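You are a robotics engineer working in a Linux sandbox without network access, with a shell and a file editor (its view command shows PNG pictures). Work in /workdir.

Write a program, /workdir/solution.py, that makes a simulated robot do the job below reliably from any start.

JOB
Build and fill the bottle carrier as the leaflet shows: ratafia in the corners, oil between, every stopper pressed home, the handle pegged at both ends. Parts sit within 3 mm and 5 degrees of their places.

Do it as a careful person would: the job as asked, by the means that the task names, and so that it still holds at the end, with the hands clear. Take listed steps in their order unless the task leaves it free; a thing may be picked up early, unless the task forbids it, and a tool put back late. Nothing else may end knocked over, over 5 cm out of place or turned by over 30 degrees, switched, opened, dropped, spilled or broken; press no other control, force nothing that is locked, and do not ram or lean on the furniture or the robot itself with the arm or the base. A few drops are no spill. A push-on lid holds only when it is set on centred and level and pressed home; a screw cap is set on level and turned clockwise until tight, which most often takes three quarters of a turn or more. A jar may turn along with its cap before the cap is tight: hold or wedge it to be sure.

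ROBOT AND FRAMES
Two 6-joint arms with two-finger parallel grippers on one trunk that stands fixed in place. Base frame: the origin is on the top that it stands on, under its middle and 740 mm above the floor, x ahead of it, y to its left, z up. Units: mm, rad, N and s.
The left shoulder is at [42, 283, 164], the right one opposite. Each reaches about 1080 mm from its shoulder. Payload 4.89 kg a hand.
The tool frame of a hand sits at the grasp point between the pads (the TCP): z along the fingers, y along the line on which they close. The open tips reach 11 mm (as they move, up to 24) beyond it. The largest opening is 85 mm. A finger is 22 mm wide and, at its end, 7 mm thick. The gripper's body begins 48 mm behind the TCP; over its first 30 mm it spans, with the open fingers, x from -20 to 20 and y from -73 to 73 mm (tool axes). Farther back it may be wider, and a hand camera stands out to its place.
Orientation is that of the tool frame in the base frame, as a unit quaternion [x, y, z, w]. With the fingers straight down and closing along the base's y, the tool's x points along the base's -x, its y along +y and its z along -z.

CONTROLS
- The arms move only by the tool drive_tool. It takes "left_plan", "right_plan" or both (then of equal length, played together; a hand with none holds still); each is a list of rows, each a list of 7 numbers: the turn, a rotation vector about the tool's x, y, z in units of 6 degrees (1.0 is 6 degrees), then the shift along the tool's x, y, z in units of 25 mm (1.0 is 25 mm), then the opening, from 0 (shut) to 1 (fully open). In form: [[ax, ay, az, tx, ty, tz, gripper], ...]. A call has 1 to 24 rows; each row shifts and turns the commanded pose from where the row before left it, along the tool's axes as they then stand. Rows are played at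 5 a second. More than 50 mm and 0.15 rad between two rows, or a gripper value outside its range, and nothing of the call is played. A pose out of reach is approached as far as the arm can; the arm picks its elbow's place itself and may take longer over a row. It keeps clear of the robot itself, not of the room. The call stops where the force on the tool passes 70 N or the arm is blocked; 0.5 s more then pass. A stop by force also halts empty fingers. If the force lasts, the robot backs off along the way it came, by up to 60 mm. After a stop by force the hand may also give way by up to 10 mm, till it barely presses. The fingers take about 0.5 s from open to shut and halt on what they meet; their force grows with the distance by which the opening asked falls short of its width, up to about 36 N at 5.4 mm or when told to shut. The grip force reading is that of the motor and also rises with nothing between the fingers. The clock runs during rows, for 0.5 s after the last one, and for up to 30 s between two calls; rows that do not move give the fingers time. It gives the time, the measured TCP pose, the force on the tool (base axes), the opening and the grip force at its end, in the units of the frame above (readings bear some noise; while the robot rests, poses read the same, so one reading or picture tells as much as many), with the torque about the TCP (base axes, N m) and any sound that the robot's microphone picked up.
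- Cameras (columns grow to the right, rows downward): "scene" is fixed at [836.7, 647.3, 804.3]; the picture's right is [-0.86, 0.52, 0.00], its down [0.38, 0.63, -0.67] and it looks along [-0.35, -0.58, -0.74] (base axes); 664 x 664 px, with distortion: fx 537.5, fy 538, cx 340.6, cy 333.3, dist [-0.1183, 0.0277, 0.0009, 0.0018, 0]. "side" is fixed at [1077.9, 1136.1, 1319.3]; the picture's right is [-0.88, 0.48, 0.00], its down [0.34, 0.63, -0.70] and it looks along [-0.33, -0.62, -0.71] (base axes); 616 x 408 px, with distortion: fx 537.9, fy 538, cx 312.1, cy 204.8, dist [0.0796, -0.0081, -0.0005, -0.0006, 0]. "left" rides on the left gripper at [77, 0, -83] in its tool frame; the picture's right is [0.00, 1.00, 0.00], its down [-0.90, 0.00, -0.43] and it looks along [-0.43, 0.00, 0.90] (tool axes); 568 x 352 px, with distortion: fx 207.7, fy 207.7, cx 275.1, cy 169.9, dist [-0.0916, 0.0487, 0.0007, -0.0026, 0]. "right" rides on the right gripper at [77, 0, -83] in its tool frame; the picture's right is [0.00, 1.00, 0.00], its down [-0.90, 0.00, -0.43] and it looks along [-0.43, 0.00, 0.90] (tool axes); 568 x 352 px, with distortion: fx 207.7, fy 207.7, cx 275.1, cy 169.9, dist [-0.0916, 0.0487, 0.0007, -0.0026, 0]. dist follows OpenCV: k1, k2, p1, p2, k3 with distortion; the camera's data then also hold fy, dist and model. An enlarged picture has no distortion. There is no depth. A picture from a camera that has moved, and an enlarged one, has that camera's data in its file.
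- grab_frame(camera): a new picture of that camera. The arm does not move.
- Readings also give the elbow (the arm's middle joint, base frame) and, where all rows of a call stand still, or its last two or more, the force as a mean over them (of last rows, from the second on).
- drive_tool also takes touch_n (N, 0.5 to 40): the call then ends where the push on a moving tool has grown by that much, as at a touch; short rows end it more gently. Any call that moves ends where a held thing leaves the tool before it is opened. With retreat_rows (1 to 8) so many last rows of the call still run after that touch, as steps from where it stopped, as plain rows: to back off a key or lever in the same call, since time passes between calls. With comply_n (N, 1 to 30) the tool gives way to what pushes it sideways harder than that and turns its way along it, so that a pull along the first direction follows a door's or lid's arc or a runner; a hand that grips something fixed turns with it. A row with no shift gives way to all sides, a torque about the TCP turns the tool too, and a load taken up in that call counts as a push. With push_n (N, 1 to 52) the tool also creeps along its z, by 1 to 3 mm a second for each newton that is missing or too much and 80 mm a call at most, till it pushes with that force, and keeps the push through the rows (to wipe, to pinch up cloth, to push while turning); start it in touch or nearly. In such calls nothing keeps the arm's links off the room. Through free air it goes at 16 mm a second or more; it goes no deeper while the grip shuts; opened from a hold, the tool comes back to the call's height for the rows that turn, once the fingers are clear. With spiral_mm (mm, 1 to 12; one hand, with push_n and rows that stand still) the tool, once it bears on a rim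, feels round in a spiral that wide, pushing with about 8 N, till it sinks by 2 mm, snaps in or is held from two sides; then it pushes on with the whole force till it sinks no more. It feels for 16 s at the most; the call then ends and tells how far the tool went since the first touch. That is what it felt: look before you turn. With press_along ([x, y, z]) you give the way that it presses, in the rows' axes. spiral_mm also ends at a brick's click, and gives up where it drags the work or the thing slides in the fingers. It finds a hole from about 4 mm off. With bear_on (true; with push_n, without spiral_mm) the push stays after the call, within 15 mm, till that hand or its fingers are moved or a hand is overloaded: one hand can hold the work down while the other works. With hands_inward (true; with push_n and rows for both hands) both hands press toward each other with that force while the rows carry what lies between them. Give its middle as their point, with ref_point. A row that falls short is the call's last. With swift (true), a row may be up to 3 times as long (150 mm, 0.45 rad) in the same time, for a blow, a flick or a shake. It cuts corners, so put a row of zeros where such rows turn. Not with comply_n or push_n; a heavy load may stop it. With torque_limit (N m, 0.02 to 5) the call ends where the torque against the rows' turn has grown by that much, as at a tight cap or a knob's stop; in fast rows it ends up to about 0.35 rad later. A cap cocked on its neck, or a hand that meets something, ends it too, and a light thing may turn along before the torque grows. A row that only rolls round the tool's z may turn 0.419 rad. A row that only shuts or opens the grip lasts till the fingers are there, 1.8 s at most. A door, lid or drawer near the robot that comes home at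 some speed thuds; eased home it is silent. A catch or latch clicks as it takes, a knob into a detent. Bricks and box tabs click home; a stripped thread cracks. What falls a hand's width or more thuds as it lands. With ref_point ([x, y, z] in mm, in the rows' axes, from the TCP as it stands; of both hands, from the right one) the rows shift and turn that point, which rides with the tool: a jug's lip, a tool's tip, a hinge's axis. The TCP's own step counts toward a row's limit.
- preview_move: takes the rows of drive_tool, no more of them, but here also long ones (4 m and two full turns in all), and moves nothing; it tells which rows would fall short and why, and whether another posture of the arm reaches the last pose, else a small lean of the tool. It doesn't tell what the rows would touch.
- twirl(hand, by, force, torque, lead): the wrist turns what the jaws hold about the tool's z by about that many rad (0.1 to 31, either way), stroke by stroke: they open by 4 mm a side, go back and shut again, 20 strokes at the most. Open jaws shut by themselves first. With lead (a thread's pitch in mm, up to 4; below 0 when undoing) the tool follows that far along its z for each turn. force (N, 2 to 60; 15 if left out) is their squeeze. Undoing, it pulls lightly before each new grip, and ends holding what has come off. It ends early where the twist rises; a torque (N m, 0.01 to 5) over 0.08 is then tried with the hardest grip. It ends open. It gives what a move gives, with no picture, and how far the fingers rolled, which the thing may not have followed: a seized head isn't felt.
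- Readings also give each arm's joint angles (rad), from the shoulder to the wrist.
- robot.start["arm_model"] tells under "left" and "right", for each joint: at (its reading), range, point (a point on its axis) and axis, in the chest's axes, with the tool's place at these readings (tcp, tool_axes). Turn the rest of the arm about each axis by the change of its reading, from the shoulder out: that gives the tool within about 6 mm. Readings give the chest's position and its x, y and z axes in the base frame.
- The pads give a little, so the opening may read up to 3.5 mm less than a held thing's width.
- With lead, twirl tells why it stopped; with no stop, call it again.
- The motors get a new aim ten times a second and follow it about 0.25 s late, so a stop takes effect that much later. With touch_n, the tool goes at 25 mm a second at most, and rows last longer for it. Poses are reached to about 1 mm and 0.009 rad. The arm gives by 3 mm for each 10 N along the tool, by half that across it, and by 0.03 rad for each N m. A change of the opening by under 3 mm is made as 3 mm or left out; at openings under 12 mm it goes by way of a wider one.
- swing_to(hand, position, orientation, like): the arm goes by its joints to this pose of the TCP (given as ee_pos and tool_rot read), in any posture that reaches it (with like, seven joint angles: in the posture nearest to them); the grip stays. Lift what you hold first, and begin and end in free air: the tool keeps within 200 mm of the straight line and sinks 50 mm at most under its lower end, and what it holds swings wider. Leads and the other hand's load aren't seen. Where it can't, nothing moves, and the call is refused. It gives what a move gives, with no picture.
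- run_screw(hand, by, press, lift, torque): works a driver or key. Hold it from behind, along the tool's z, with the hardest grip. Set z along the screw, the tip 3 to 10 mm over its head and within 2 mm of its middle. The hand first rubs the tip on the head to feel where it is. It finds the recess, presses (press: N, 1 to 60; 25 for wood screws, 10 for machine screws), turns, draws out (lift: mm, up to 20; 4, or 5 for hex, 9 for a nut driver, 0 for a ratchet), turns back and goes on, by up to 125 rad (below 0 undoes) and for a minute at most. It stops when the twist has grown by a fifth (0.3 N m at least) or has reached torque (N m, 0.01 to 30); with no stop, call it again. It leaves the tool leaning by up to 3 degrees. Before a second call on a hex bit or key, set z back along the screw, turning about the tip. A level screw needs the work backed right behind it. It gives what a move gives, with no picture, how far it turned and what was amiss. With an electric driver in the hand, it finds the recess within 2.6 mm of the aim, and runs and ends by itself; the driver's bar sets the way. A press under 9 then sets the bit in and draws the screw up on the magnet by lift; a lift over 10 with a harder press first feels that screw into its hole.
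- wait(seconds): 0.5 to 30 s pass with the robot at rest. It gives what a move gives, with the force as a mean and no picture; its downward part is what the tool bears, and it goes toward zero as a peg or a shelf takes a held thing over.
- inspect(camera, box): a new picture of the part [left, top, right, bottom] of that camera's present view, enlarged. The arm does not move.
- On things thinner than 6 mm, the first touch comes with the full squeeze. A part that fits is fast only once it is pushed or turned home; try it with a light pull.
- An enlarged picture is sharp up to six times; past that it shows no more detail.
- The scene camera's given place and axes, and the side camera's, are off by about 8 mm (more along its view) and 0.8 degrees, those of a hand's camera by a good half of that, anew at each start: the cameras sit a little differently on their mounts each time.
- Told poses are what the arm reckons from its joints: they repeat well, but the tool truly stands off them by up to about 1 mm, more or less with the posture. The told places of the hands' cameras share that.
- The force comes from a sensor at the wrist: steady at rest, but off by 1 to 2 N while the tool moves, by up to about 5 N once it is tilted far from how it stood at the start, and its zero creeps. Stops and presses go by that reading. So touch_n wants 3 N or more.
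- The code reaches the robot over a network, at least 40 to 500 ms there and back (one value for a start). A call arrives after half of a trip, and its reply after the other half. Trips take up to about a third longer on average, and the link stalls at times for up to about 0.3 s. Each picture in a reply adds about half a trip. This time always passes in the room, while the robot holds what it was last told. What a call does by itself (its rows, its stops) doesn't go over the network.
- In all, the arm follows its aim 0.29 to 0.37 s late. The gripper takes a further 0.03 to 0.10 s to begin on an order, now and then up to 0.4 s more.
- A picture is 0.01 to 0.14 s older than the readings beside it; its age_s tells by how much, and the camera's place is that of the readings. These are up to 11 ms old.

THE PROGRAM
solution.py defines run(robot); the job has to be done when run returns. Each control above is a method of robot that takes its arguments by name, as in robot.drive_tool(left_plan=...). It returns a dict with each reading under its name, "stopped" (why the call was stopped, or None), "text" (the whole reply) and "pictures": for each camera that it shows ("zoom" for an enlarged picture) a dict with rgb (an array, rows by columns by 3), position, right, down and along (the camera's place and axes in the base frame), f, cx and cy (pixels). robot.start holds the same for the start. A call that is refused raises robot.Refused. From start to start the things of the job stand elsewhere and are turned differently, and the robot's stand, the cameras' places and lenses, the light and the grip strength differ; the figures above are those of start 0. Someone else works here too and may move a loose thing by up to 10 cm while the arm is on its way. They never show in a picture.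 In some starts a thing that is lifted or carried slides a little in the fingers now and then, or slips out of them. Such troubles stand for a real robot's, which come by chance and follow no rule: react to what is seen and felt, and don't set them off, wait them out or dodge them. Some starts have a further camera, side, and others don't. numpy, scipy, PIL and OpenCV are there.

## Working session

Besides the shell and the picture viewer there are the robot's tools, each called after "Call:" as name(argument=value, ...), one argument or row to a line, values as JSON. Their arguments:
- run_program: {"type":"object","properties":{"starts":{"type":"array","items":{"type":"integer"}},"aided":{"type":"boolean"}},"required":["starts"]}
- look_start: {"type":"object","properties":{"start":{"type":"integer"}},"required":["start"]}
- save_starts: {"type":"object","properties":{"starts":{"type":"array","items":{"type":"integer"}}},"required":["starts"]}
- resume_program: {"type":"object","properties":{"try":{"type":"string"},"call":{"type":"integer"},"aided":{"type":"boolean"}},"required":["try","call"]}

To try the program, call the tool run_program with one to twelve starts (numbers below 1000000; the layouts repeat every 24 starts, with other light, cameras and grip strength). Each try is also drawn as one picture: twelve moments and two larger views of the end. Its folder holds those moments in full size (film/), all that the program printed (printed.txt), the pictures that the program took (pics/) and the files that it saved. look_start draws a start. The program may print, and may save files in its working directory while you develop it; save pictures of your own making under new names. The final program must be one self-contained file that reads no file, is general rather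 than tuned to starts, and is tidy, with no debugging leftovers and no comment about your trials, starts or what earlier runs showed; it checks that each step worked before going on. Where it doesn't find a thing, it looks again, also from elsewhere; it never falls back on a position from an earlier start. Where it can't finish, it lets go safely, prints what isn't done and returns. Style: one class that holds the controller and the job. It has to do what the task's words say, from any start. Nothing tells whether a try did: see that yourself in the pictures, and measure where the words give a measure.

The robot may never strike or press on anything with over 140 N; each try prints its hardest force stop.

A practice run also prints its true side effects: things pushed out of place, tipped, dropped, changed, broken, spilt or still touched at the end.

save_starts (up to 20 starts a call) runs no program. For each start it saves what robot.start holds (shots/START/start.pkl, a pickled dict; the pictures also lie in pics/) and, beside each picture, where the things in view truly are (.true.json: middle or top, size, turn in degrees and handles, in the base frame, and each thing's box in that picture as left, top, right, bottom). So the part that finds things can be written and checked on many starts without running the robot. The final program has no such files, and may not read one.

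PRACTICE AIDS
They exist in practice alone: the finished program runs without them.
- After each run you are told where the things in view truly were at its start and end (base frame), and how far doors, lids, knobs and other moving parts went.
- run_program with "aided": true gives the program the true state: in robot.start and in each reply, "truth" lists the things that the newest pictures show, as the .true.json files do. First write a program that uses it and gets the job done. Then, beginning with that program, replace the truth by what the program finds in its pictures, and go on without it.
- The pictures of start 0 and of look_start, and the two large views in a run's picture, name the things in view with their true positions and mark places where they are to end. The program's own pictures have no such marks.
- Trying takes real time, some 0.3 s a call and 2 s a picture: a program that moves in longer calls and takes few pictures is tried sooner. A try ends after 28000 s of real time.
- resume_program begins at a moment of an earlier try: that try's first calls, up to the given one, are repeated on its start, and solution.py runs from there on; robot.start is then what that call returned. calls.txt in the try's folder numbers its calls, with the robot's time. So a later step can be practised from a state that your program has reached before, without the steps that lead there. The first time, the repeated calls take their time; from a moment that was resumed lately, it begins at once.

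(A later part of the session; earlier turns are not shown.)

```bash
cd /workdir/dev; cat mk.sh; echo ------; cat ed.py; echo ------; cat res.py; echo ------; cat x_dev.py; echo ------; cat sim.py; echo -----; cat worlds.py | head -80; echo ----; cat /tmp/x_res.py; echo; cat mont.py; cat /tmp/lg.sh
```

```text
cd /workdir; cat dev/p[1-7]_*.py $@ > solution.py; python3 -m py_compile solution.py && wc -l solution.py
------
p1,p2,p3,p4,p5,p6=('/workdir/dev/'+n for n in ('p1_geom.py','p2_parts.py','p3_vision.py','p4_search.py','p5_core.py','p6_job.py'))
def sub(f,a,b,n=1):
    s=open(f).read(); assert s.count(a)>=1,(f,a); open(f,'w').write(s.replace(a,b) if n==0 else s.replace(a,b,n))
def between(f,a,b,new):
    s=open(f).read(); i=s.index(a); j=len(s) if b is None else s.index(b,i); open(f,'w').write(s[:i]+new+s[j:])
------
# usage: res.py RUN CALL [extra files]: builds solution.py that resumes from that checkpoint
import sys,glob,pickle,zlib,base64,os,numpy as np
D=pickle.load(open(glob.glob(f'/workdir/runs/{sys.argv[1]}*/dev.pkl')[0],'rb')); n=int(sys.argv[2])
if n in D.get('checks',{}): z=D['checks'][n]
else:
    print('final state used; checks:',list(D.get('checks',{})))
    st={k:v for k,v in D['job'].items() if k!='read'}
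    for h in st['lens']: st['lens'][h]['rgb']=np.zeros(st['lens'][h]['rgb'].shape,'u1')
    z=zlib.compress(pickle.dumps(st))
open('/tmp/x_res.py','w').write(f'_RESUME = ({n}, {base64.b64encode(z)!r})\n')
os.system('sh /workdir/dev/mk.sh dev/x_dev.py /tmp/x_res.py '+' '.join(sys.argv[3:]))
------


# ================================================================ development logging
import zlib as _zl, base64 as _b64, pickle as _pk, time as _tm, traceback as _tb, os as _os
_J = Bag(job=None, n=0, fits=[], views={}, checks={})
def _P(p): return '(%.1f %.1f %.1f|%.1f t%.1f)' % (*p[:3, 3], yaw_of(p) / DEG, tilt_of(p) / DEG)
def _F(v, n=1): return '[' + ' '.join('%.*f' % (n, x) for x in v) + ']'
_LOG = open('log.txt', 'w')
def _say(*a): print('%6.1f #%d' % (_J.job.read['t'], _J.n), *a, file=_LOG, flush=True)
_print = print
def print(*a, **k):
    if not k: _say('PRINT', *a)
    if len(a) > 1 and isinstance(a[1], Exception) and not isinstance(a[1], Trouble): _say(_tb.format_exc()); _print('UNFORESEEN', _tb.format_exc()[-400:])
    if 'could not go on' in str(a): _say('  WHY', [l for l in _J.job.read['text'].split('\n') if not l.startswith(('t:', 'chest'))])
    _print(*a, **k)
class _Robot:
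    def __init__(s, r): s.r = r; s.start = r.start; s.Refused = r.Refused
    def __getattr__(s, k):
        def f(**kw):
            _J.n += 1
            return getattr(s.r, k)(**kw)
        return f
_fit = fit
def fit(part, guess, views, span, pivot=(0, 0, 0), blockers=(), budget=2500):
    r = _fit(part, guess, views, span, pivot, blockers, budget)
    if budget not in (600, 800) and part is not PADS and _J.job.carrier is not None:
        name = ([k for k in SHAPES if SHAPES[k] is part] + ['other'])[0]
        d = step_of(shift(*-np.array(pivot, float)) @ inv(guess) @ r.pose @ shift(*pivot))
        _say('  fit%d %s %s sh %.2f n %d d' % (len(_J.fits), name, [v.id for v in views], r.share, r.count), _F(d[:3]), _F(d[3:] / DEG), _P(r.pose))
        _J.fits.append(dict(kind=name, guess=guess, pose=r.pose, span=span, pivot=pivot, blockers=list(blockers), views=[(v.id, v.pose) for v in views]))
    return r
def _wrap(name, before=None, after=None):
    old = getattr(CarrierJob, name)
    def new(s, *a, **k):
        try:
            if before: before(s, *a, **k)
        except Exception as e: _say('LOGERR', name, e)
        r = old(s, *a, **k)
        try:
            if after: after(s, r, *a, **k)
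        except Exception as e: _say('LOGERR', name, e)
        return r
    setattr(CarrierJob, name, new)
def _snap(s, v, *a):
    v.id = len(_J.views)
    _J.views[v.id] = dict(jpg=cv2.imencode('.jpg', v.rgb, [1, 97])[1], f=v.f, centre=v.centre, hand=v.hand, tool=v.tool, blockers=list(v.blockers), mount=s.mount[v.hand], call=_J.n)
_wrap('snap', after=_snap)
_wrap('drive', after=lambda s, r, h, p, width=None, **o: (r or o or width is not None) and _say('  drive', h, o, 'w', width, '->', s.width(h), _P(s.tool(h)), 'F', _F(s.force(h)), (r or '').replace('the force on the tool changed by as much as was asked; the commanded pose now lies on the row', 'TOUCH')[:(34 if r and 'as much as' in r else 200)], ''))
_wrap('drive', after=lambda s, r, *a, **k: [_say('  EXTRA', k, s.read[k]) for k in s.read if k not in _KNOWN and not any(w in k for w in ('mean force', 'joints allow', 'stopped in row'))])
_KNOWN = {'t', 'text', 'stopped', 'pictures', 'chest position', 'chest axes', 'truth'} | {h + '_' + k for h in HANDS for k in ('ee_pos', 'tool_rot', 'force', 'torque', 'width', 'grasp_force', 'joint angles', 'elbow')}
def _state(j): return _pk.dumps({k: ({h: {a: (np.zeros(b.shape, 'u1') if a == 'rgb' else b) for a, b in v[h].items()} for h in HANDS} if k == 'lens' else v) for k, v in vars(j).items() if k not in ('robot', 'skins', 'read', 'lift_hands', 'survey', 'work')})
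def _check(s, *a): _J.checks[_J.n] = _zl.compress(_state(s)); _say('CHECK')
_wrap('fill', before=_check)
_wrap('make_room', before=_check)
_wrap('lift_hands', before=_check)
_wrap('pick', after=_check)
_wrap('drive', after=lambda s, r, h, *a, **k: getattr(_J, 'g', None) is not None and _J.e.append(_F(step_of(inv(s.tool(h)) @ _J.g)[:3], 1)))
_wrap('settle', before=lambda s, h, g, *a: vars(_J).update(n0=_J.n, g=g, e=[]), after=lambda s, r, h, g, *a: _say('  settle', ''.join(_J.e[:-1]), _F(step_of(inv(s.tool(h)) @ g)[:3], 2), _F(step_of(inv(s.tool(h)) @ g)[3:] / DEG, 2)))
_wrap('pick', before=lambda s, o: _say('PICK', o.hand, o.thing.kind, _P(o.thing.pose), 'heading %.0f tilt %.0f' % (heading_of(o.lifted) / DEG, tilt_of(o.lifted) / DEG), 'cpu %.0f' % _tm.process_time()))
_wrap('spiral', after=lambda s, r, h, *a: _say('  SPIRAL', _P(s.tool(h)), [l for l in s.read['text'].split('\n') if not l.startswith(('left_', 'right_', 't:', 'chest'))]))
_wrap('set_down', before=lambda s, h, p: _say('SETDOWN', h, _P(p)))
_wrap('watch', after=lambda s, r, h, *a: _say('  watch', r, _P(s.tool(s.other(h)))))
_wrap('slide_in', after=lambda s, r, h, t, b, *a, **k: _say('  slide_in', r, 'short %.2f' % s.short_of(h, t, b)))
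_wrap('take_stock', after=lambda s, r, *a: _say('STOCK', r, ' '.join(t.kind[:6] + _P(t.pose) for t in s.things if t.where == 'table' or t.kind in ('carrier', 'leaflet'))))
_trace = trace
def trace(kind, views, table, known, cloud):
    r = _trace(kind, views, table, known, cloud)
    _say('TRACE fit%d' % len(_J.fits), kind, [v.id for v in views], 'cloud', len(cloud), _F(cloud.mean(0)), '->', _P(r.pose), 'zz %.2f sh %.2f merit %.2f n %d' % (r.pose[2, 2], r.share, r.merit, r.count), 'low %.1f' % apply(r.pose, SHAPES[kind].skin)[:, 2].min())
    _J.fits.append(dict(kind=kind, guess=r.pose, pose=r.pose, span=np.zeros(6), pivot=np.zeros(3), blockers=list(known), views=[(v.id, v.pose) for v in views], cloud=cloud))
    return r
_wrap('survey', after=_check)
def run(robot):
    if '_RESUME' in globals():
        j = _J.job = CarrierJob.__new__(CarrierJob)
        vars(j).update(_pk.loads(_zl.decompress(_b64.b64decode(_RESUME[1]))), robot=_Robot(robot), skins={}, read=robot.start)
        _J.n = _RESUME[0]
        for old, new in zip(j.seats, seats()): old.pose = new.pose
        vars(j).setdefault('upset', set()); vars(j).setdefault('leeway', 0)
        if '_patch' in globals(): _patch(j)
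        _skip = set() if '_SURVEY' in globals() else {'lift_hands', 'survey'}
        for name in list(_skip):
            setattr(j, name, lambda name=name: delattr(j, name))
    else:
        j = _J.job = CarrierJob(_Robot(robot))
    try:
        j.work()
    except Exception:
        _say(_tb.format_exc()); _print(_tb.format_exc()[-500:])
    _pk.dump(dict(checks=_J.checks, fits=_J.fits, views=_J.views, things=j.things, mount=j.mount, table=j.table, job={k: v for k, v in vars(j).items() if k not in ('robot', 'skins', 'lift_hands', 'survey', 'work', 'clear_part')}), open('dev.pkl', 'wb'))
_wrap('weigh', after=lambda s, r, h: _say('  WEIGH %.2f' % r, s.read.get(h + '_mean force'), _P(s.tool(h))))
------
# offline kinematic dry run of the planning: python3 dev/sim.py [v] layouts...
exec(open('/workdir/dev/lib.py').read())
import copy,traceback
WORLDS=pickle.load(open('/workdir/dev/worlds.pkl','rb'))
def fit(part,guess,*a,**k): return Bag(pose=guess,share=1,count=100)
def why(j,hand,pose,width,skip=(),carried=None,rival=None,q=None):
    q=j.posture(hand,pose) if q is None else q
    if q is None: return 'no IK'
    out=[]; pts=apply(pose,j.hand_skin(width)); m,r=j.spheres(hand,q); L=slice(0,-6)
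    for name,bl in [('post',POST),('walls',j.walls)]+[(t.kind,placed(t.pose,SHAPES[t.kind].blocks)) for t in j.things if t.where!='hand' and not any(t is s for s in skip)]:
        a,b=distance_to(bl,pts).min(),(distance_to(bl,m[L])-r[L]).min()
        c=99 if carried is None else distance_to(bl,apply(pose,carried)).min()
        if min(a,b,c)<6: out.append(f'{name} h{a:.0f} a{b:.0f} c{c:.0f}')
    if rival is not None:
        g=(np.linalg.norm(m[:,None]-rival[0],axis=2)-r[:,None]-rival[1]).min()-12
        if g<6: out.append(f'rival {g:.0f}')
    return f'q{q[0]:.2f}/{q[1]:.2f}/{q[6]:.1f} '+'; '.join(out)
def synthetic(n):
    r=np.random.default_rng(n); normal=[k for k in range(24) if k!=15]
    while True:
        a,b=(15,15) if n%8==7 else r.choice(normal,2)
        w=copy.deepcopy(WORLDS[a]); wb=WORLDS[b]; of=lambda w,*k:[t for t in w['things'] if t.kind in k]
        L=of(w,'leaflet')[0]; Lb=of(wb,'leaflet')[0].pose
        d=shift(Lb[0,3]-L.pose[0,3],r.uniform(-20,20))
        L.pose=shift(r.uniform(-4,4),r.uniform(-10,10))@Lb@turn(Z*r.uniform(-2,2)*DEG); w['table']=wb['table']
        if a==15: d=shift(r.uniform(-10,20),r.uniform(-60,60)); L.pose=shift(r.uniform(0,10),r.uniform(-200,0))@L.pose
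        done=placed(L.pose,SHAPES['leaflet'].blocks)+POST+[bb for y in (-420,420) for bb in placed(flat(60,y),[drum(85,0,200)])]
        groups=[of(w,'carrier'),of(w,'rack','long divider','short divider'),of(w,'tray','cork'),of(w,'stand','handle')]+[[t] for t in of(w,'bottle')+of(w,'peg')]
        for g in groups:
            c=np.mean([t.pose[:3,3] for t in g],0)*[1,1,0]
            for _ in range(60):
                m=d@shift(*r.uniform(-22,22,2))@shift(*c)@turn(Z*r.uniform(-1,1)*(180 if g[0].kind=='peg' and r.random()<.3 else 14)*DEG)@shift(*-c)
                pts=np.vstack([apply(m@t.pose,SHAPES[t.kind].skin) for t in g])
                if distance_to(done,pts).min()>(22 if g[0].kind in('peg','bottle') else 12) and min(within(w['table'],p) for p in pts[::7])>15: break
            else: break
            for t in g: t.pose=m@t.pose; done=done+placed(t.pose,SHAPES[t.kind].blocks)
        else: return w,b
class Sim(CarrierJob):
    def __init__(s,n,verbose=False,jitter=None):
        w,k=(copy.deepcopy(WORLDS[n]),n) if n<24 else synthetic(n)
        st=start(k); CarrierJob.__init__(s,Bag(start=st)); s.read=dict(st); s.n=n; s.v=verbose
        vars(s).update(w); s.carrier=s.all_of('carrier')[0]; s.walls=walls(s.table[...,0].max(),abs(yaw_of(s.all_of('leaflet')[0].pose))<np.pi/2); s.first=True
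        s.notes=[]; s.least=99; s.rows=0; s.target=None; s.checks=[]
    def say(s,*a):
        if s.v: print('   ',*a)
    def note(s,m): s.notes.append(m); s.say('NOTE',m)
    def drive(s,hand,poses,width=None,**o):
        k=len(s.clear_part(hand,poses))
        if k<len(poses): s.note(f'GUARD {hand} in {sys._getframe(2).f_code.co_name}/{sys._getframe(3).f_code.co_name} '+why(s,hand,poses[k],s.jaws[hand],rival=s.rival(hand)))
        s.jaws[hand]=s.jaws[hand] if width is None else width
        q=s.angles(hand); rv=s.rival(hand); bl=s.obstacles(); worst=(99,None,None)
        for p in poses:
            q2=follow(s.arms[hand],q,p)
            if q2 is None: s.note(f'UNREACHABLE {hand} {P3(p)} in {sys._getframe(2).f_code.co_name}/{sys._getframe(3).f_code.co_name}'); break
            q=q2; m,r=s.spheres(hand,q); s.rows+=1
            c=min((distance_to(bl,m[:-6])-r[:-6]).min(),(np.linalg.norm(m[:,None]-rv[0],axis=2)-r[:,None]-rv[1]).min())
            if c<worst[0]: worst=(c,p,q)
            s.read.update({hand+'_ee_pos':p[:3,3],hand+'_tool_rot':Rotation.from_matrix(p[:3,:3]).as_quat(),hand+'_joint angles':q})
        if worst[0]<0: s.note(f'ARMHIT {hand} {worst[0]:.0f} in {sys._getframe(2).f_code.co_name}/{sys._getframe(3).f_code.co_name} '+why(s,hand,worst[1],s.jaws[hand],rival=rv,q=worst[2]))
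        s.least=min(s.least,worst[0]); s.aim[hand]=poses[-1]
        t=s.load[hand] or s.target
        s.read[hand+'_width']=(s.target or t.grasp).thick if t and s.jaws[hand]==0 else s.jaws[hand]
    def feel(s,hand,way,force,pace=4):
        f=sys._getframe(1); name=f.f_code.co_name; L=f.f_locals; hit=False
        if name=='slide_in' and force==6: way=unit(way)*s.short_of(hand,L['target'],L['back']); hit=True
        if name=='set_down': way=unit(way)*(np.linalg.norm(way)-6); hit=True
        if name=='press_cork': way=Z*(L['top']+tip_reach(0)-s.tool(hand)[2,3]); hit=True
        s.drive(hand,line(s.aim[hand],shift(*way)@s.aim[hand],10)); return hit
    def look(s,*a,**k): return Bag(pose=np.eye(4))
    def measure(s,*a,**k): pass
    def measure_grip(s,*a,**k): pass
    def snap(s,*a): return Bag()
    def survey(s):
        if not s.first:
            for h in HANDS: s.park(h)
            return
        s.first=False
        v=s.scan([(430, 265, h) for h in (120, 0, -120)] + [(440, 130, h) for h in (-179, -60, 60)])
        if len(v)<12: s.note('VIEWS %d'%len(v))
    def pick(s,hold):
        hand,thing,grasp=hold.hand,hold.thing,hold.grasp.pose
        s.say('PICK',hand,thing.kind,P3(thing.pose),'heading %.0f lean %.0f'%(heading_of(thing.pose@grasp)/DEG,tilt_of(grasp)/DEG),'cpu %.0f'%time.process_time())
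        s.target=hold.grasp
        try: CarrierJob.pick(s,hold)
        finally: s.target=None
    def set_down(s,hand,pose):
        t=s.load[hand]; d=step_of(inv(t.pose)@pose); s.note(f'moved {t.kind} {np.linalg.norm(d[:2]):.0f}mm {d[5]/DEG:.0f}deg'); CarrierJob.set_down(s,hand,pose)
    def watch(s,*a):
        r=CarrierJob.watch(s,*a)
        if not r: s.note('NOWATCH '+s.load[a[0]].kind)
        return r
    def play(s):
        t=time.process_time(); err=''
        try:
            seen=[]
            while True:
                try: s.lift_hands(); s.survey(); s.build(); s.lift_hands(); s.survey(); break
                except Trouble as e:
                    seen.append(len(s.undone()))
                    if not s.leeway or seen.count(seen[-1])>3: raise
                    s.note(f'LEEWAY {s.leeway} {e}')
        except Trouble as e:
            tb=traceback.extract_tb(e.__traceback__); err=f'FAIL {e} in '+'/'.join(f.name for f in tb[2:] )+f' seat {sum(x.part is not None for x in s.seats)}'
            s.tb=e.__traceback__
            while s.tb.tb_next: s.tb=s.tb.tb_next
            s.loc=s.tb.tb_frame.f_locals
        print(s.n,err or 'ok','least %.0f rows %d cpu %.0f'%(s.least,s.rows,time.process_time()-t),s.notes,flush=True)
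        return s
def _one(n): Sim(n,'v' in sys.argv).play()
if __name__=='__main__' and sys.argv[0].endswith('sim.py'):
    ns=[int(a) for a in sys.argv[1:] if a.isdigit()] or list(range(24))
< truncated lines 223-250 >
...6/W5co63TXEgsNSpH353Zf5nplwfln/3K5w5vf+ijiZNA0//t60em1b+/io3WixOjHz8f30Kq5E0sYGfLNHHym4M4Jg5QP5ef5VU3vIjQVRk63+rBWbCs5Z1MLVwelackGn/LLOp/7IywD7+uVwBchu0ek/Xq+Atfb99Y7Vlau3RjVqIbs3/25360aP14nDjU9ZNlE5vt0ZPFRQ74V+qLl8nSxVXLnzLUtIqaf0NTfccpv71HliO2p5iedBylea3Y9Hy3ruhyuvK2q7F/PZq89Htz69XzTmpaJUMeVFEVnNbR7LY9fAZ/BCzSROjG4/W/eG9pq1aVTqw14I/OVrNhiS433PZWi+5O7H0pxE5pp86Tdyhjj9FunCg9RajW6ueZ9hDxvn88JeSyPX/tLAXEFb/96PustPUO+XHvedvaOik0N+cqHhdTIJvO5fM+3Kq5JGUO+eWFKhZinvZQk+0POt4/KfHMN+Y4rnR36dlMGD1G6t++y4J3Ml+f3956GfGoW5Qt9dnpy+EEHEeu+Lz7oiV54HK+5McZVJxb+fmOiXtGqDr8dMv0k81l7z+3bw3egsMoVn/fmubqK5vSu8fNOpyiXoi0KBT23FS8r3t0xTtYFtEjdFfJErzTO87Jd8qlfz9d1nH3n+Ggb8aJw7nrLHunF0ZI27l285PUR8infyDZatdYOk2qG8YGJ0ZL+b550EV+7tZlTwby5fP6WnGi7LUXZlPtCpEnky8Sjy6YUsZJ1pYaMeCfXoyQkzC/5ftv//HwdGrxscS24s6hSZs/Idml6cejk6JslA3TiVN91V+uoWrXKkCNvDOP7du2zVUg70E2U6OtS4WhO2b9vqtxKuvlIKZzQrEkZt/YiR/sXzUvIuuKdllU0T5PPj77pOtcTv55vacXSKz4WthRhLjtOt5T5vItt7NP0T/n6Jm/Kbzh+/neG50xu2lWstDmQN+pP+WK+nlu8br+F8F9peqmxrKtTPXJAqyzMp1/WuJXXvdxiTbEn+brI/p3vW+LVAW+dSNj+qPpDS61aY8M2reH6ML5XLybPeUvFZb7d3VV55P1vXYRHmsMDZXJcnRfdVw9QNO9EdSHrjk23Wd1R9m9dR6+wOllwfSzKVTGqS4PBwmp071YzHuhFGc/wah1G6UTTM/q1LnJ8mv/WsFJvZb7VBctVq5bSX+QZd7XGEFWOT8v0jrJ7dVVZ5ze/4bN9vZXCRfft6yPrOu1R18x8oFfKtP042/HIr+eb6Xxryw7VVfi3C90/Rebb0vDcqV5/yvfq1NmzhnyVDn0stdO+nxh15rnbhQ3Omfk2JD53eOTQW7Hf3ymPh6wr1ChcNzUL8xVqdT1XzylNRPbCa/N7yvvzm27TN7eWz1GXNgu67OujVTUbxrsYxldLFb9Z9Z9aKbYtZy3x/kMev+SHo+5a/6486Hjdc+BDV6V4zdkbWsg6uz6X5rrI+/OlshffHDmQBf1rmnQ3tUZLUaRIyLQAmc80eum9Mn/K10ZNKWbI19t3db4DwV2UUQvrfA6IdM3Mp2YzrvzZfLDi8OLm8FKyrv7l+4lDszBfpWVHzx0J6SlWDPhisUDO31Jy5v+ttpwnpmXv+uSOuVZ1jLUJMIyfCxaIr/oitZO4V7ldwc6xvYSmdVv/rw4XlZUuGx77Tu+q5NemlWwg67bVmHNnvpy/Jc7Y0Szk8q/nW/7JrEWph13E7NpfEx7L59vxi90arnHWieSLh78my/F94vppHQz3F/NzCXMmWXUU+UrdPn55giI01QqHxc24qHSfuznl3tVKSo0Nj1qulXVjAh1aP5HPt9rnBjn7Z8H4vnipV2VMzvUWEzvaGzdM1YvqGv3sCcE6Eeb3ZnOAvP/FHew/6IPMNzs9MK3+2nbiXeD6ap0CnITm3JObXqPOKA7rHumrT+yvTGxvPGqGrDseOGdW3VS9Mtd2X9zQLMjX0qmZWXw2ZzHhzJ0B0bJ/3xa+ui9I9tOxkp9fLe+sVT8fPJ7dkO92yz51E7UDxJFaQ5smHOojNKlPr1bdeV/xbFw957Zj5krLsVO7h8u6PDGm78bL/u3TZaHu+Jlfz+dwLt/YIXs7i8ChR+eckNfH5V7bc22U46thDkU2PR2sVad8sPlguD6sZuReof3UVDGKqHrUOJu8Pl6bLl1odV8xmzCwcMNGLoqlu71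fvKy7Py9hw0F5feizhY6MPJgF+S59OBt+wl54bH3UcPBtvVj7KPtyn4U64VfsUmThblp1jFkRa8P8/KM623PzNHNxfMjLq8715P2lfmrZoVN/V9aV6LC7apNBirld/fJhsq79yB3GTrf1yp4PlTb6J/x6vsKPC/peHdNIWRHS/tI1+XwrYeEV6eapE767tjUIqqdVa59Im2S4PrZ+WpMoZ7SKZvFO/6sOLeX8aPbBY6anFeuDzhsGNLVQmqy2ixss6yZ7zEyU61Hqb6vQoujJX8+3plHjal9CtWJP09M3hZz/Lhm/38crVN7HFqy3Xa3VquVOXF1mmH/0K5bPrkVCM3Fxr6Wps7+cv9V9kPNR+QdKbKH+azfX6KucdW+4LUDWXWp99sI+Of/91NurVVjSr+cbGzDgYuzZAaLDoBRPX3n9bm5z/tnwYTrh0cF67gPZv3b9X7/4Nv9N8LTcfLy36H/QtNiFPXZCM6itfuLye4rbk11vNVfNlQt1sz2JknUTt5Ud6S+vX4uEHZ3y7v71fNcPTHp41dhOuIhmq23k8Qtsf/iY9XCdUB+tW1dJzs9vecWOMdyfW5QOqHDPpIuYl3Yydctsma9CeJt7+U8rbkduFBpy3kp5VmFkYndZt7NVdIxcj7LZ8+iGhlnw/HhfamOht1eTEzvFFW0k91usylsrKVoehwOd3nWuLsdX03LeijCMT/uuO9UnYqqqlPENTQ3Z111o8o1sufT3c0rdyKJdTs3QKpcHb44YI+ua57xyRfaDYnv5+vAJWTA+qPukgXelz91FlUWd1w9+phf5kqc5POop5789a5fWt9aqLeos1hj6t0ClzjbNIs1EmaPjQ8afdxSaPekpaTEPlWXJTToNeTxACV5botQzWbfOc2Ws0zO9Msq/WXKx87+e75HP5JIfazmKRLP87glyfHVx+m6TbSNlPt+ZC8/L+cfE7DX7ffz2+VXqjjUVBokCk8q8emVpKTTu04I23TqnHGnzynZmuepCX7PnlB2y7uaJh7f3yfGV0dy3Twdu+ffyubpr/8W3DJ0XTBBJ2boKkxrbqxXU68Uskwej88un6bUZ9Z6tLa1V56Sv/GDo5Vcb6zkce9dB2E9wX9R5d6fvs+DdYlhIXudGRZsr17uU8Cwo6/J5Fx0j16Msqf8u7MunXz+KtteCj83MVlXcnuc20O+eXoT+1jjBfpxOlCnvvNte9rLf4NBDhlG+46cqU2unWii3lz/NM/ezg9BcW3fheL8TSv/Da36fuLKfMrbnibx9ZF3XvkVV73vyKdJ+Re6hT34934Sk1f0u26QlDi5z5s4xmW/vHZPIx9E6cd6+QGw3mc+ldqHLhnzV19Wr26GapXIrTTvKUj51NMl5187uc0LpdqLfnceh/ZS71SrpUmWdw5VSXw/LfDe3rnY7/+LX8zk//TrWpFx3cWfOtQeHnurF6fTH78731YnAD7f2PCigVZf07rzN0L8Dzz6YtHZqZzEqqNHJTjm7yLtgdfOeHstF8V5LQj80bqGcThzf65Ksm9B3vvfhp3plxaRW5Wo+//V8QVFfO+7Z2EMsfFRirSFfr9sDX/0537laSeMN+bwH9Rv7xNFG1NnltSpa7ZyZr7VroTxtJzRWFuV86GjI9yY9Piwr822JUlzn9HYRbd5XfLr1pl7k9Z7/NWS5TqyZlXQntYNW3RE2NuCdzGdhdGGPj52baFp3zpZWhWoqmvdv9IHTD4sP1gPVlcV7i3vFq0zykXX62LH59tzUK1W2Feuc8+Wv53NJL1bex89VXH09pvw6mW9+j3O+8/+Ub/Ehz4uGWZyXvVfalqbuokDdi8u/OpTNzLfj4T73GdPlqF87rfN0WXc++UPhrVmYr+H9T3mbLOkl3n3yuL1c5qs203rmKbmd+i5vtK49tOqFHGnJhqdcxyqrrNK/dBd7PtW8axRnIyIuju5n3iBZqT4hdMyqnk2Vo0fafTgr68xcnlZaKfPNjZvxyvPpr+eb+tT0Rc6v9UXUGqXbphS9cGsbbxozUSfuPE+6WFvRqn0+5GhguH7X+7g+T6raXYhtts1sSzgoGiPrBgPf3BR5emodaz8bICq0z114nKx7XuOu7/oUvXLslKT/9Xxrq+Zpb5PSXOkbUmdRmTS9CEnv7LUrQCf21fdPSa2kVWeM2DvJcP5d2X3kcANXe6VSr4LDO42Us/QxZfMUCb6mlM25rkCX/G7KlMj1Thtknc+NYs2Kpcn788hW98Ky4FPoyZ7KwhEj+ojHXZIuZpP3P6PtI0tVnqATKU0cp5RrpVXbPzu3yNC/uWo79M/m21uU/OhkbPSqrdA8j9Bt9tol7kw5U9ftpJmoGVzBqIqsm1x9aQ0jef8bcatvmmMWfIq6tueUuU/LDxLvLQ8+HJisFyc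r2w2sEqsTtxcEtGxYV6tW2Bzy2PAU/mL80uhAmQHiqP7w9TFT5fNN9bJ8uH6aMG523X7iwUpiyev7x6vJujFPwk87J+uVI+dcjz788Ov5Tt/xX3JuY0cxy650q7q39KJWr8rDpy/ViSXxH8feaa9VcxV8Ns8wC7nr+SZojKavGGs6ZWyZagMUjZrrpOP4c2Kp39oqBb2cRcW7zePGyrrWZV5dr3lLr1h3aDShfHIWfAtcPtdLMamDWHCzWAszefw6dCtqXW6WTsxIyWM6uq1WTX5zwN8wC2lf78bY+Yc6iS0plbbNaX8rUTMtpcGEkhfEAjuvWpoijYXjZ4urhm/5o7pt3m34Fj2k5ZM7C9/8ej6jU2PvLixoLk5X7Z+7p8xXrdA1XzfZTwV2tK5QuJlWNSrVa44hX4MZnU7m9GsvrJztcxeY96mtZs3phQUeHBe2AUlXC7VqJGp3Cjcx1O2OG+0s16MMKR6/cmYW5Ju/sKjfjdt9RcdR82OGyv71b7E/KnqJTjQqUqyJpqNWTftyqojh+j1kfWRow1cu4lXxu7O2fu6laG7etFjw4qookrzo2EYPZ5FSef7JAFmn+7xvsafs3z2eRT5cy4L+bZPrY4TZbgcR1/KMqYvM57Bsw42VcjsD390rnlfmGzQ79qrh+bH7TZn04EMu4k7CnlEzUvoomiqp8fMfXRUr9us/N6/vIkLbTpkyU9YJ9cNIuR5l3b1nS/1vZMGnRLet43JoOimVhs/2LHJHL97NGLdqxTydGGGyfdx7OQvZ5NbxjGF8oM3Vule/Yw2VOTdque2+aqto6nveCe21XzxcOtBrfO8uwjp5/spVsu7Sh6RDhe/olbS62u01bmbB+KVJxak539qKQXUUnx739cLCKXze8tHy/lznXWKSmVY9HvLQyHD8ts5cN9h5aWMlWH8u34AqHkITcbn1sA5HlKZ1ep4xOeumzBlSsM8aWVe4eP/9lvf1Ssr6ktn3ZEH/LulfunWQ2lssvt5CkyafH+Vq7nO289WJtPonnErKfKfiGtYw3J/L7awyt4ttV3EncGefyVZyPJBY3+JQ0WOK1+LPuzZ2tlLMN1Yq0FfW+T0IrC/Xo9QtnF41z4P/+flu60dE3bC1UA6XfjB6vZylr6iyoN2xUJ2wfflqcVP5/IjN9biu4f6y4V3iriIe9ZX6Nm3619lrpWh25Y7v0OiSGPS8dsTD6A7CyHPvyuOyru94m2JyPUqOZjPfFPzj1/NNWp17UZ6H7RVNk6HehnxvCl/p/ud8dTc2rm/I9ypb+ZEjtzZWjKzC/ValdcnM1y3blEENb1qIWboj5w35ouqllMvKfDU6Tspvqy2huA+5WLbCE70QlW+9y+6mE+Nfht8IrKJVmxScHmIYX6153796szcdRWSPM41dj/ZVNPlDOy2rfk30eLe11TGjAaJf65oLNLIu7tqIE2We6JVPBfIP7ZQF+do1sDwYVba1uLZuSsk9cpZuX3Z7UJKcbSeZVxoQVUOrDnHpHmk4ftGVn+dMm15F1F2t5Ld73EFoNG/zHxvnrHS0OrY0ObadEv3xZesDsq7wLpuTu+UsfcAfB4zWv/31fK36xNiXvqMVlZOSQ2xS9cJ8e6PaJYNl/y7df3S97N88ztO9DMevm9Ooll/39BVnf3fe/aScpaJJbTUstfVF0eto+aYNT/YSs7Pt7ldY1q2+YTy5a6peabojV0fvlP/5+dKOPg2YvNxBWPdrveW5zKd5EdXEJVCOk9wfnzjWQKvqd2wbYxj/HbgyzfnSmEHCPXeqbtrdNnJ8/2lWjd92idyBoS4rn/QUx/bVaddf1lV4lif6lcy3qvaWejuzYHwQEX/e6FQLB6GcXGGyQOZr2z2+9+mgf+Qr1Kn0IEO+ayN+XxO4eJBo2e9Gjti97TLzbWud7+b7Dr3E3Hor9h+Wddc9C6yNy8J8fYe8GPqidR9x33ld8S+P9EKXTS2UNFQ+3yb28DxRXavenjgsxHB/jiwxscWs2B6i+tKgRfmduwvNHq8plc6fEMcXTu8+6GtbxbpRkRGHZJ3mYift10d65aZ12xsNU7Pg/mfW9/qDFopo8imy4hn5/G1e/XihJZE64f66ePmoJlp1/pZlFQzjg5cl2/YsmFJaGTnjQcO6F+2E5tTrySPSjoh+Yl+NmYE9lWeX2pZfKuvK9Q+2OyWfv20frVwwJAvmb78HvBt9YX8jZei8SkZDZf867feOWT5MJ2LeFFnYso5WvRKfva3h/rLy7pccJ0sUFiGDPyTNPiifH6YbnocXuyK+PM5/2zNfF/FHtq/vDHUPP4rOQ2T//hatmWObBfe/nMW+TL6XKvP16bqwgcx3ZmPF+rPkdfi+qN9Oc5nv8LDerQz55to12De1TGGR3zSl0LzXMl+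sZk2e366InhunDNvbvIuwHT89zlA3+obHnfoyX0hsjjc7X/96vrCFuj63ld5iiGmJL73l+Rcy3MVupLdObM3htGVSQ63qMLD0YsP4SukdblxAOIvLW7z2p2v6K5r3p5sea35DtG08fNWtaa7igfXbA0NkXa2ALlt6yfNv8JjEWeOz4P4cfvr02eNte4szORsH1JP5WizKpZj5/CPflNeh3/JdmF8xaXGis3ip/7xgzJ/yJfv1uLRA5itv7bihqKw73q9LtbpZmO/qI93tmpYVla2xKfNGPNaLl81uZ9/hIZ/z7QeaDpLjq+SHavFv37JeFOFFCzUUV/N2v/yoio2i0XT3H9rwhkjI/6CMU+OuYtPlwbu3y7qUlgW2D3+sVx5uCrU9kAX9a+52e6/J2bJKpU9fX9jJfMYDc1boM0QnTKtk/9Bb5tu5Zt4Xw/V7/HnnvrlnNBa9a1Ro99ylq6IZ8WlPsjx+cQ0G5jl5u5vYUej37b1l3fTC6lvDXxmPWjzspUMWXB9t4pvUsfzYWsw++yE4TubzaVk8sIY8Dmv2VqiwsJpWNUtfvNhw/OasSY0YsKmOMA7cNH96HXM5vn+pnjKPFWWPlZ9RMbylUtThlVlNWXdx+Opecj1KGadWrW5kwf2lmkNN6+k1Bgn9hJsT3st8XvdeZZsjx0mf7AvaJ9SU47+VfjaGb4GHly8y5ewbJ9HLd81rx+oNFU3FUvleFzgtDtqHhCb06ilst+a6MlXW5bne490nma9+yPMCD7Pg8/E1Rs62A1oOErnvxg3NK8d/Zarnrt7pT/le13E3N+SzyKN/5pzLWViYnLjSxOwf+by+jry9YnBP0X1Hq2eKrHN6FpxS8EnW5UvaufO6xfT+osNbzY7yer34GvJ8914nndBHli4UX0yrNnJffsGQb7Im3x/pqY6iQA6rvrXqtlQ0q6999rQ/Kq4WyOU/sI2deJ9/QYftsq5FkdvWlfV6pfCkuz5p/z/Id2hfiWU5d9sKy7nLWhv+F4NPybXjDP+L4VxTNTheXh9XVukmG8YHl+M+7nAv2ltYW/9Wu253C0WT9jD+9eGrwi45+oIS10NUsWn36Ku7ThxLvZ1nlTz/+pVI1PfKgu8/rs3I1tpuQncR2HjzqF5yfBBRoU69GXKevXvK6uX6tnJ8MKH/FkM+M13JYUUK9RbpJqdXN1nYVtEsiQpo/G6zoplcNXrwRVsxTIkpNUXWhR/0mdFbjg/O7R0z57dH//PzNcnp3vnrWUfRLHfK4P339KJL58txOcbqhH2bE7sHNNWqhVe4rzF8PjnBWV1SuaKLqBe33SnlfClFoxZvoVtwVIRcfhK0/mIPceBiRMvP0TrRdE7M3d8N329Ffj4y7dmv56tgPOPGnUlO4ki9TeYHZT6fHb6mj+R2/uhQN8FR5juav3EDQz6f1eVvX7zpIqaX7p47PrioojE7U39L/FGhyblTl1BdK+rmcPVPkXUDpsc3Pi7z/bYh3b1mFhw/5fnA3tuXO4mye03Ni6foxeLS8l4doxN9zyWcr1RPq+6oMbWE4a+MexhHHH1w110Yzb9X5FRid0UTcr3WHyUPi+BH/ovUBCexQZNufF3WlVl/L610il6ZazHsQnIWjJ+7mm8MNr3gJFqWs69XS+Y7P2Hi5rl/yhf8da3Pa8PnLxcvLwj38xBJw4ody2euzcz3ecXT5XtWOIs3/Qe4j5Z14Uca7ayXhfkeujzZbmHtKubcuTSvihyfHvMeOWC9HGeON7EcWr22Vj0w6nEbw18RHYidcW5QvsGiRYnmpyKOtxCakNB9xqmnRJuu6fUjG3cRy92qaNbKOpPdy9vXluPTaWbLy9TPgvPvfFGjq9e6dBfXj4YlbZX35+mr1j/uM0gn+mkrHn4o50fjXm+3Msx/243/mLZhnINYnqNFodIduimaQWfiL/22VIxaUURbcLi92LX8j+jusm5Rad0nuR7lVFr++5se/3q++MJ5h1S91124OISVWyjz2VbZUzfhT/kqzbc3M+RzOjnOrEP9vqL6K5/kg+3/kc8yKXBA5YP2YumMCWM3y7pl2lz+C7MwX4Xiby8OS7MRsw/7tt0nnx89zGKGrZDPAc8WY/I3ledfm6DDZQ3jq2kjRkfsd7cWLQb9XqPTsUZCkxzrOzF7rJJ86NT4DRdLikT7+TcNdZeuXCm1Xz4/mm9f++RBFoz/qls1L1xoQDfRotF2B8PzbVBTo1WG59s0l6VtFZmv940GJoZ8XlP15dsYdxXzy6Xb25+S+SpE2LULjVUeV8jW57pVedEu32QTY1n3oM3pbobnW1rNmtPC/83v31yDYkycHP39XV1+/MdRw591yMZAdw9vt4BYw594mNTo8e2X82Nyero6DvZ0DYx1X/h3Ozb8g++WoHf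PlLyHH4UEDVwtfmxy+4Gru/Ie8lO/tys/lvvx+5W/lS48bHRX9WeB/36H/unAL48xHuwRIvcryOnPe+Asd9bD1f9f7MHEI02yHyl0VNzP1aDsjdBnmXtQbuL6D58+h6k3MtqVH8v9+P2BAQP+VzFnAg7V+sfxY0skJS1uWrQv2sSNJO8gS1kikRQ1Y23INpYSpSKpKVeoVKRNC+WiIts7CRW30kJRjD+qQZb2m/V/ZqtrdGaMdZ5n5szzvr855/v9nc/5nfc95zzj5ZKp1C31nYxXE58OiB5CCOIY91M+V8msn/6UIrp5rOLsuHNqe2Oo5/2z6zK5JhOnT2HFc8bBvHvjc+2mYu0UDsmJ+sMd/9af6Jiky+5wTA5Bd0AKN+UtAndnNnY2QclYGj5MwhW0bJkxcl+WJUDITtPEW9OBdlJtSvBoV3CscklQE5rENhujh++a1wGdVa4UUWV93PqEQh/peEtoti0p+qm4KXhOVXjciq6vsrWoOn99z5SjGk/+BxMRkifexZYHJJ82lt2KEmyERybYim9WLvmZeYXj/25vObQHx2oH7Dh2f/HURlEq2QdDF7+YMyDpwriEs6uLg5ztNu9ttjxBN2QBLCz2e9A7RZmgq3GAfgcD9Ncs0BsYywk9yj3qwYsO+qWQvrIenrzq1OY4Hqz/iu/GuvRI52deEat7pjpRXwRlfTx/rC88HrscnVNBQ1VvUVsBLWi52/1BRSwBBlw2SMmf8BbMuTbGPfqjJmw/4NJIvzZxYx5lssEUfYiMnmFUY34LTvxc8Zp6jgBG6BDG4qT14e5n0m/QMSj8Equ085lUz5R3gUXYA2/jxAMSsX0/FHJDs2GhzAlFYt4vSEozlj6Xo/jgWO2AHcfuv6et6J/92ZmCJYa7WI50/wb0kSRHVw/PHpIuwSLcnEnyz41rvDlW5rBmF06PRbgMR8lP98s7FG+v281ENYv0j4NBOmATy14yTyjKHFW7GepZHQp67GO6XOtSqXCAXfSdoSN974/rogUdTaBeb9LMuU0KQOrWtDSbU2HAbe3Wmy+uKOP2rNxdHWWpBF4ql4yhV+vttbYTso7hITJW6OGKTS/B3U6l6OVo/Knjuora0XgQVLteL6+jCeoZrBlfEM4/6cQEeua5JntpVu1axxwIJfTNy29TfiFQ/PpsJDDzx7HaATuO3S+CNEkVHnGiYEnhLpUj2d05J97iqXw4C24DDrjblHMnHkvyxWmy4BbjgDurSSWeZjKuWzKpLLibegk3MZP+jSsfVrPiSwzbm0CtTk40KcMTKpZvtDhFiQI4klRwqosy7vGVtxQReU8YMNXJPZ8+OvgzUzonwRsihNWSNYeKgJ7AB+fc+1Fg2IaJ4gLzvMGu6aPC9NqboIt9+EnxZr0eSeaTjxfR1p8OumXDKX9ny1X9pw6WnReYpXfYF8dqB+w4dr9iq5/y/BUDVweFbVw9eNVwrG3JjFJwlTfciePcFvvbxO9fMp58Xs5dO84K9/v+btr5LH/Kxk/Ou+6nwanj1dalhtUAWkrsQyXx02qGERH/esvXZLLbWXGgU1I6yenv45nX7Q2Mrn6oVMMqf/U+agUmi1f1THWivixa/mbzV/6u7pff5nWUBseNqty/JrAGTKm9LblvgS9EVm1ULNhZDHbM/CBrhLZn65rsuniUBvYnKKer39sKkJtZ5xyW5IE6WodtqtdOYBYpcUIwxRYW3LhfUIQeBo6TCnIWzu2Z8q6QeHrgd/YSktBpK0ukP2ND8vHd+4KY6S4YovpeAOt4HppYWwq3XlB5VsoPU/n/dqj6/dmoyV35gOE9aeE6zW9SjfDziEOeV6qLwZJq0XfxkbFqVyTcLBuyaJnsdlYcmGE1eanCrIOZNecKHqcJPhtCvCvtz2a4j2uEhkIfdUY8KQZzCmWOXUjbA5H80Y1Sjm/BG6Pny74/Lgad+MSmlHGNYP2P1w/hdBRv2sPD37b9A6ITv7cqrQ4Aqs3VILdwNVSJ9RXPQvEOtDBV2S3GP95EAeHeIvJ1h9OipQt9cZybYH+rIanKh8oRMCQNJdyiMcTvZDFs5SLiKgZyBqYUrsp7ATfxI8+z++Z/N70PQsufvNUCLSu0zDUXriwiiLlDhFZkkRz+BkbFvTQ1RdtPl2tSz6DlD3zzX36w3RYglUGvZl4OAxLIVYvTj0hAcLvr3pbPOrBcLfrHO/o850nhrjf+g8rH7YsVyIhRnNP1X3F4XSqSU+WAIWko+fgnZsuGhoIdmMoF5IHx3ZIV3JUPDB9h+cLTbgbSYLuCopLoXzUga/IFMbVIL4goSMbbny2FK2aaus9B27XbvmikB9LANYfo7JIH1hChJDR4y0Jo7ZcnWrbIAUgdHkMYk0uCslBqMRXlY+zJS3kp5oPKR4ZG2VO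LkdhHodC9+Ukdsxy5Z5nnayD4yPl2RcDlBvbJUSsj+4Z7gjyFq/KB4WP0HH8yAa0faWJeTw3ROqGR8URj/m1/iLTprpuuVArSC7+XW6DtgshWAr1+LPKb/1rlsTVAxNu+X5N8Be5EnQn+I2sXOHFL3e6ULhFeWLJpSh7Kx5Uzpwtm+Q4qHzH7UnY8b/bGzPK+/ekmDbTtGJKGkg+/9vs20Wr+mMonEI4e80k1pnBVPjB8jFcPOjzXhwYllJBzK2NrgLni/OA96U4QKcL7PBuVDBfeFWumt5863zlimQ8N5FsSQiiHTAGSs1CnxO8VKG/aVuW1xwnEhYVHdjxaDyMMY3Z/QvnAVWiqudoNKh85u26cnCKPfX7JmpQUtpyKx5DU99njMIKrp6ezXS+nBl/zhY8e5MJIbkjwpOtJPBhBZDDcdVPPZMRRnDyMZIN3xntEhEc4jicLEhQiQg4yRQs5thsZGa2hX7dgfOgj6C+1BJCIA2h3Twfm8QYWNN/b9ZB5mY0K41Tetl4Ni1Eb9emIr/bj25nsdlYcGMYYiIepleUR93uaXcvEGpiPVJ13vK3DumduE/X/QAfm8/kbmHfUEFTac+sh8KLV2j6iQsvLLSZ3Uh0gUuHYPMfsKzj5VTtBB23/VPWhXSSvHgRLbBGJiET71ce0eHuVAlPBRw0nZruBO8auvnGbTeCB8x2B9JszKhll1HlJPVPe5cAI6PWBUZ9aXPs0F3v4EjUu4dEUVTUMSb1Eixgq3Pd7bm8YGKT3+j7EwGPSOj16dwf9coJW/Uyl+3nq2oW2ycfPmULEoIV8y7QRGH1deelre7L6VI2FrvT7EIc/6WlriawHAS9kx72f+hy+FwmaGXXOFLRdMqPi0HarioKGNnR96pWNLmn3BhUT/Rl5dzvFsUcxmadrXD4O18KQNBiYXGFVE2HGmirBBVY1kWBVE3Y7Kw6MYFaTzCpmNcGc5g88JhcllsTirtfDYZdLz1eNqgR3xlvrzNtpB5AxM1JjOqtBnUFVy0u0vdL46Rq96/VAsiDfTHaHDUQqq6VVje6Dm+7WKqoWzvCT3182s9T1YOUyGyr9NIso4efJvRhUTA6+UDxgfRUbk/u0msZIuQUULCnMJb+YHET1Eg+jH1oCAqwzEDFOmNfoxqw6CNLvieTGZw/XsNkK09eT67YuXQSRB84xaT5P4EeSqIkMYSvcWxJZQ3/C67lxaricJ5p2q3RZs0k0UPzS+VnW00WgJOPtudkkGzhJoEWUftcxUDNE/wayZTDTfn12i2KCEPbsKPl+uV/wWh7XKHp5dBL/4pnpujpt66+wHq6oDw1ur6BC2Q0lhMXvCADJvEiKEkmCi1WKLKWpVHgxzeY8DdaDrQ42kqdyiFBTa4tRQn0pIAXqTPYPUIF7HHVvj1jrBs/Kv1JtQjOtFBVTbT1sUDN9w9s94owJ9kXaWPjQ2P4xjyv5fGf6BTPTvJl+9yyd/p9XsFQjJvSLJR7kU+apPjphDpEPN+dfelAE9KKsR0ob48HVV3cPf6D/t+KR8trObBdAxn27JvmgHMp6LV32xx1zENRQVPUmzQUY2+DU6Jn+/qQssYLKfykhC7nZOfAY9OYVbJhjfzIZtp7dMnlz3a/Hd6ibApQSJ+/FtTDbYS4rjt0/OjRvrHAujkeqp/cw1WQRTzyBPkC/FNIFlR88UdmwUXE6Na4AWhvL5JIMfun3SjaRf9+5H2fFbIfmrDh2/4JNa8KKh2t009fR5TGmnuonIiKMiZ0XwY4s4uVGsvOMCI0gD3O2s/PB74zQR8giPnhnZ+azZr3gnvFy86Zwbpy7OI44yr6ememmTyiIoU6GERTLmqXJkXHstdJ/FRIc0Wtjo4l9NEboD2OV5hzGCH025ratb8aWuPeHMTmLrsYQ9T4bw7lyCOOIiz1K4Wqsf1A0DmSthVUZf6Foxzweu/1cAn0LBjOm0/ZK/5lOT+w+nQ7R2oogCqsQpO0eErAYXY5G3/KrkICx6HKuJnNJ0WC2u+UgyKJ7zKUSumzWQAKkctE8aSLI+FzG7+hL+noY7fT1CuTSxTLOMUQS+kEWIdnhPTkeRyVG9vrKFtcd0OO4Hp4rL4WQhd3wHp4RxHC6FVE3DzsSyc42IoTPhzxEWRcZWCuHXbYVoIpjb7RrXL+bIZqj+BCf0XfNBvRbP7ugDKqLlN+76P0gjLu6ny4xVPLrgjH6YjqpFR4aJ5R+d1IwIE4C1nAoGbB9EvrTScwQOaH0u5ObA+SEQ+kg7JPXQ+SEo78fnOz+vZPe3+7hrvCnEwylfN7uYVdgGrsCMyrA4Dqh9KuTdcID5aSvtYtfJ2pD6ITSr06GD6ATDqUDvE9mD6ETjv4+OnHEdOJ4eihH83P5smH0m9LL+4IMa02Q84r+I/p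fei7YhGPfQGLH8edAc/AcdMstywHl98oG2IGd16L/A1kIGvo=')

import sys,cv2,numpy as np
def mont(ims,cols,out='/tmp/m.png',w=None):
    ims=[cv2.imread(i) if isinstance(i,str) else i for i in ims]
    if w: ims=[cv2.resize(i,(w,int(i.shape[0]*w/i.shape[1])),interpolation=cv2.INTER_AREA) for i in ims]
    H=max(i.shape[0] for i in ims);W=max(i.shape[1] for i in ims)
    M=np.zeros((H*((len(ims)+cols-1)//cols),W*cols,3),np.uint8)
    for k,i in enumerate(ims): M[(k//cols)*H:(k//cols)*H+i.shape[0],(k%cols)*W:(k%cols)*W+i.shape[1]]=i
    cv2.imwrite(out,M)
if __name__=='__main__': mont(sys.argv[2:],int(sys.argv[1]))
d=$(ls -d /workdir/runs/* | tail -1); echo $d; grep -v "EXTRA\|SPIRAL\|CHECK\|carrier\| watch" $d/log.txt | sed -e "s/'press_along.*\]}//" -e 's/stopped in row.*/STOP/' | cut -c1-140 | tail -${1:-22}
```

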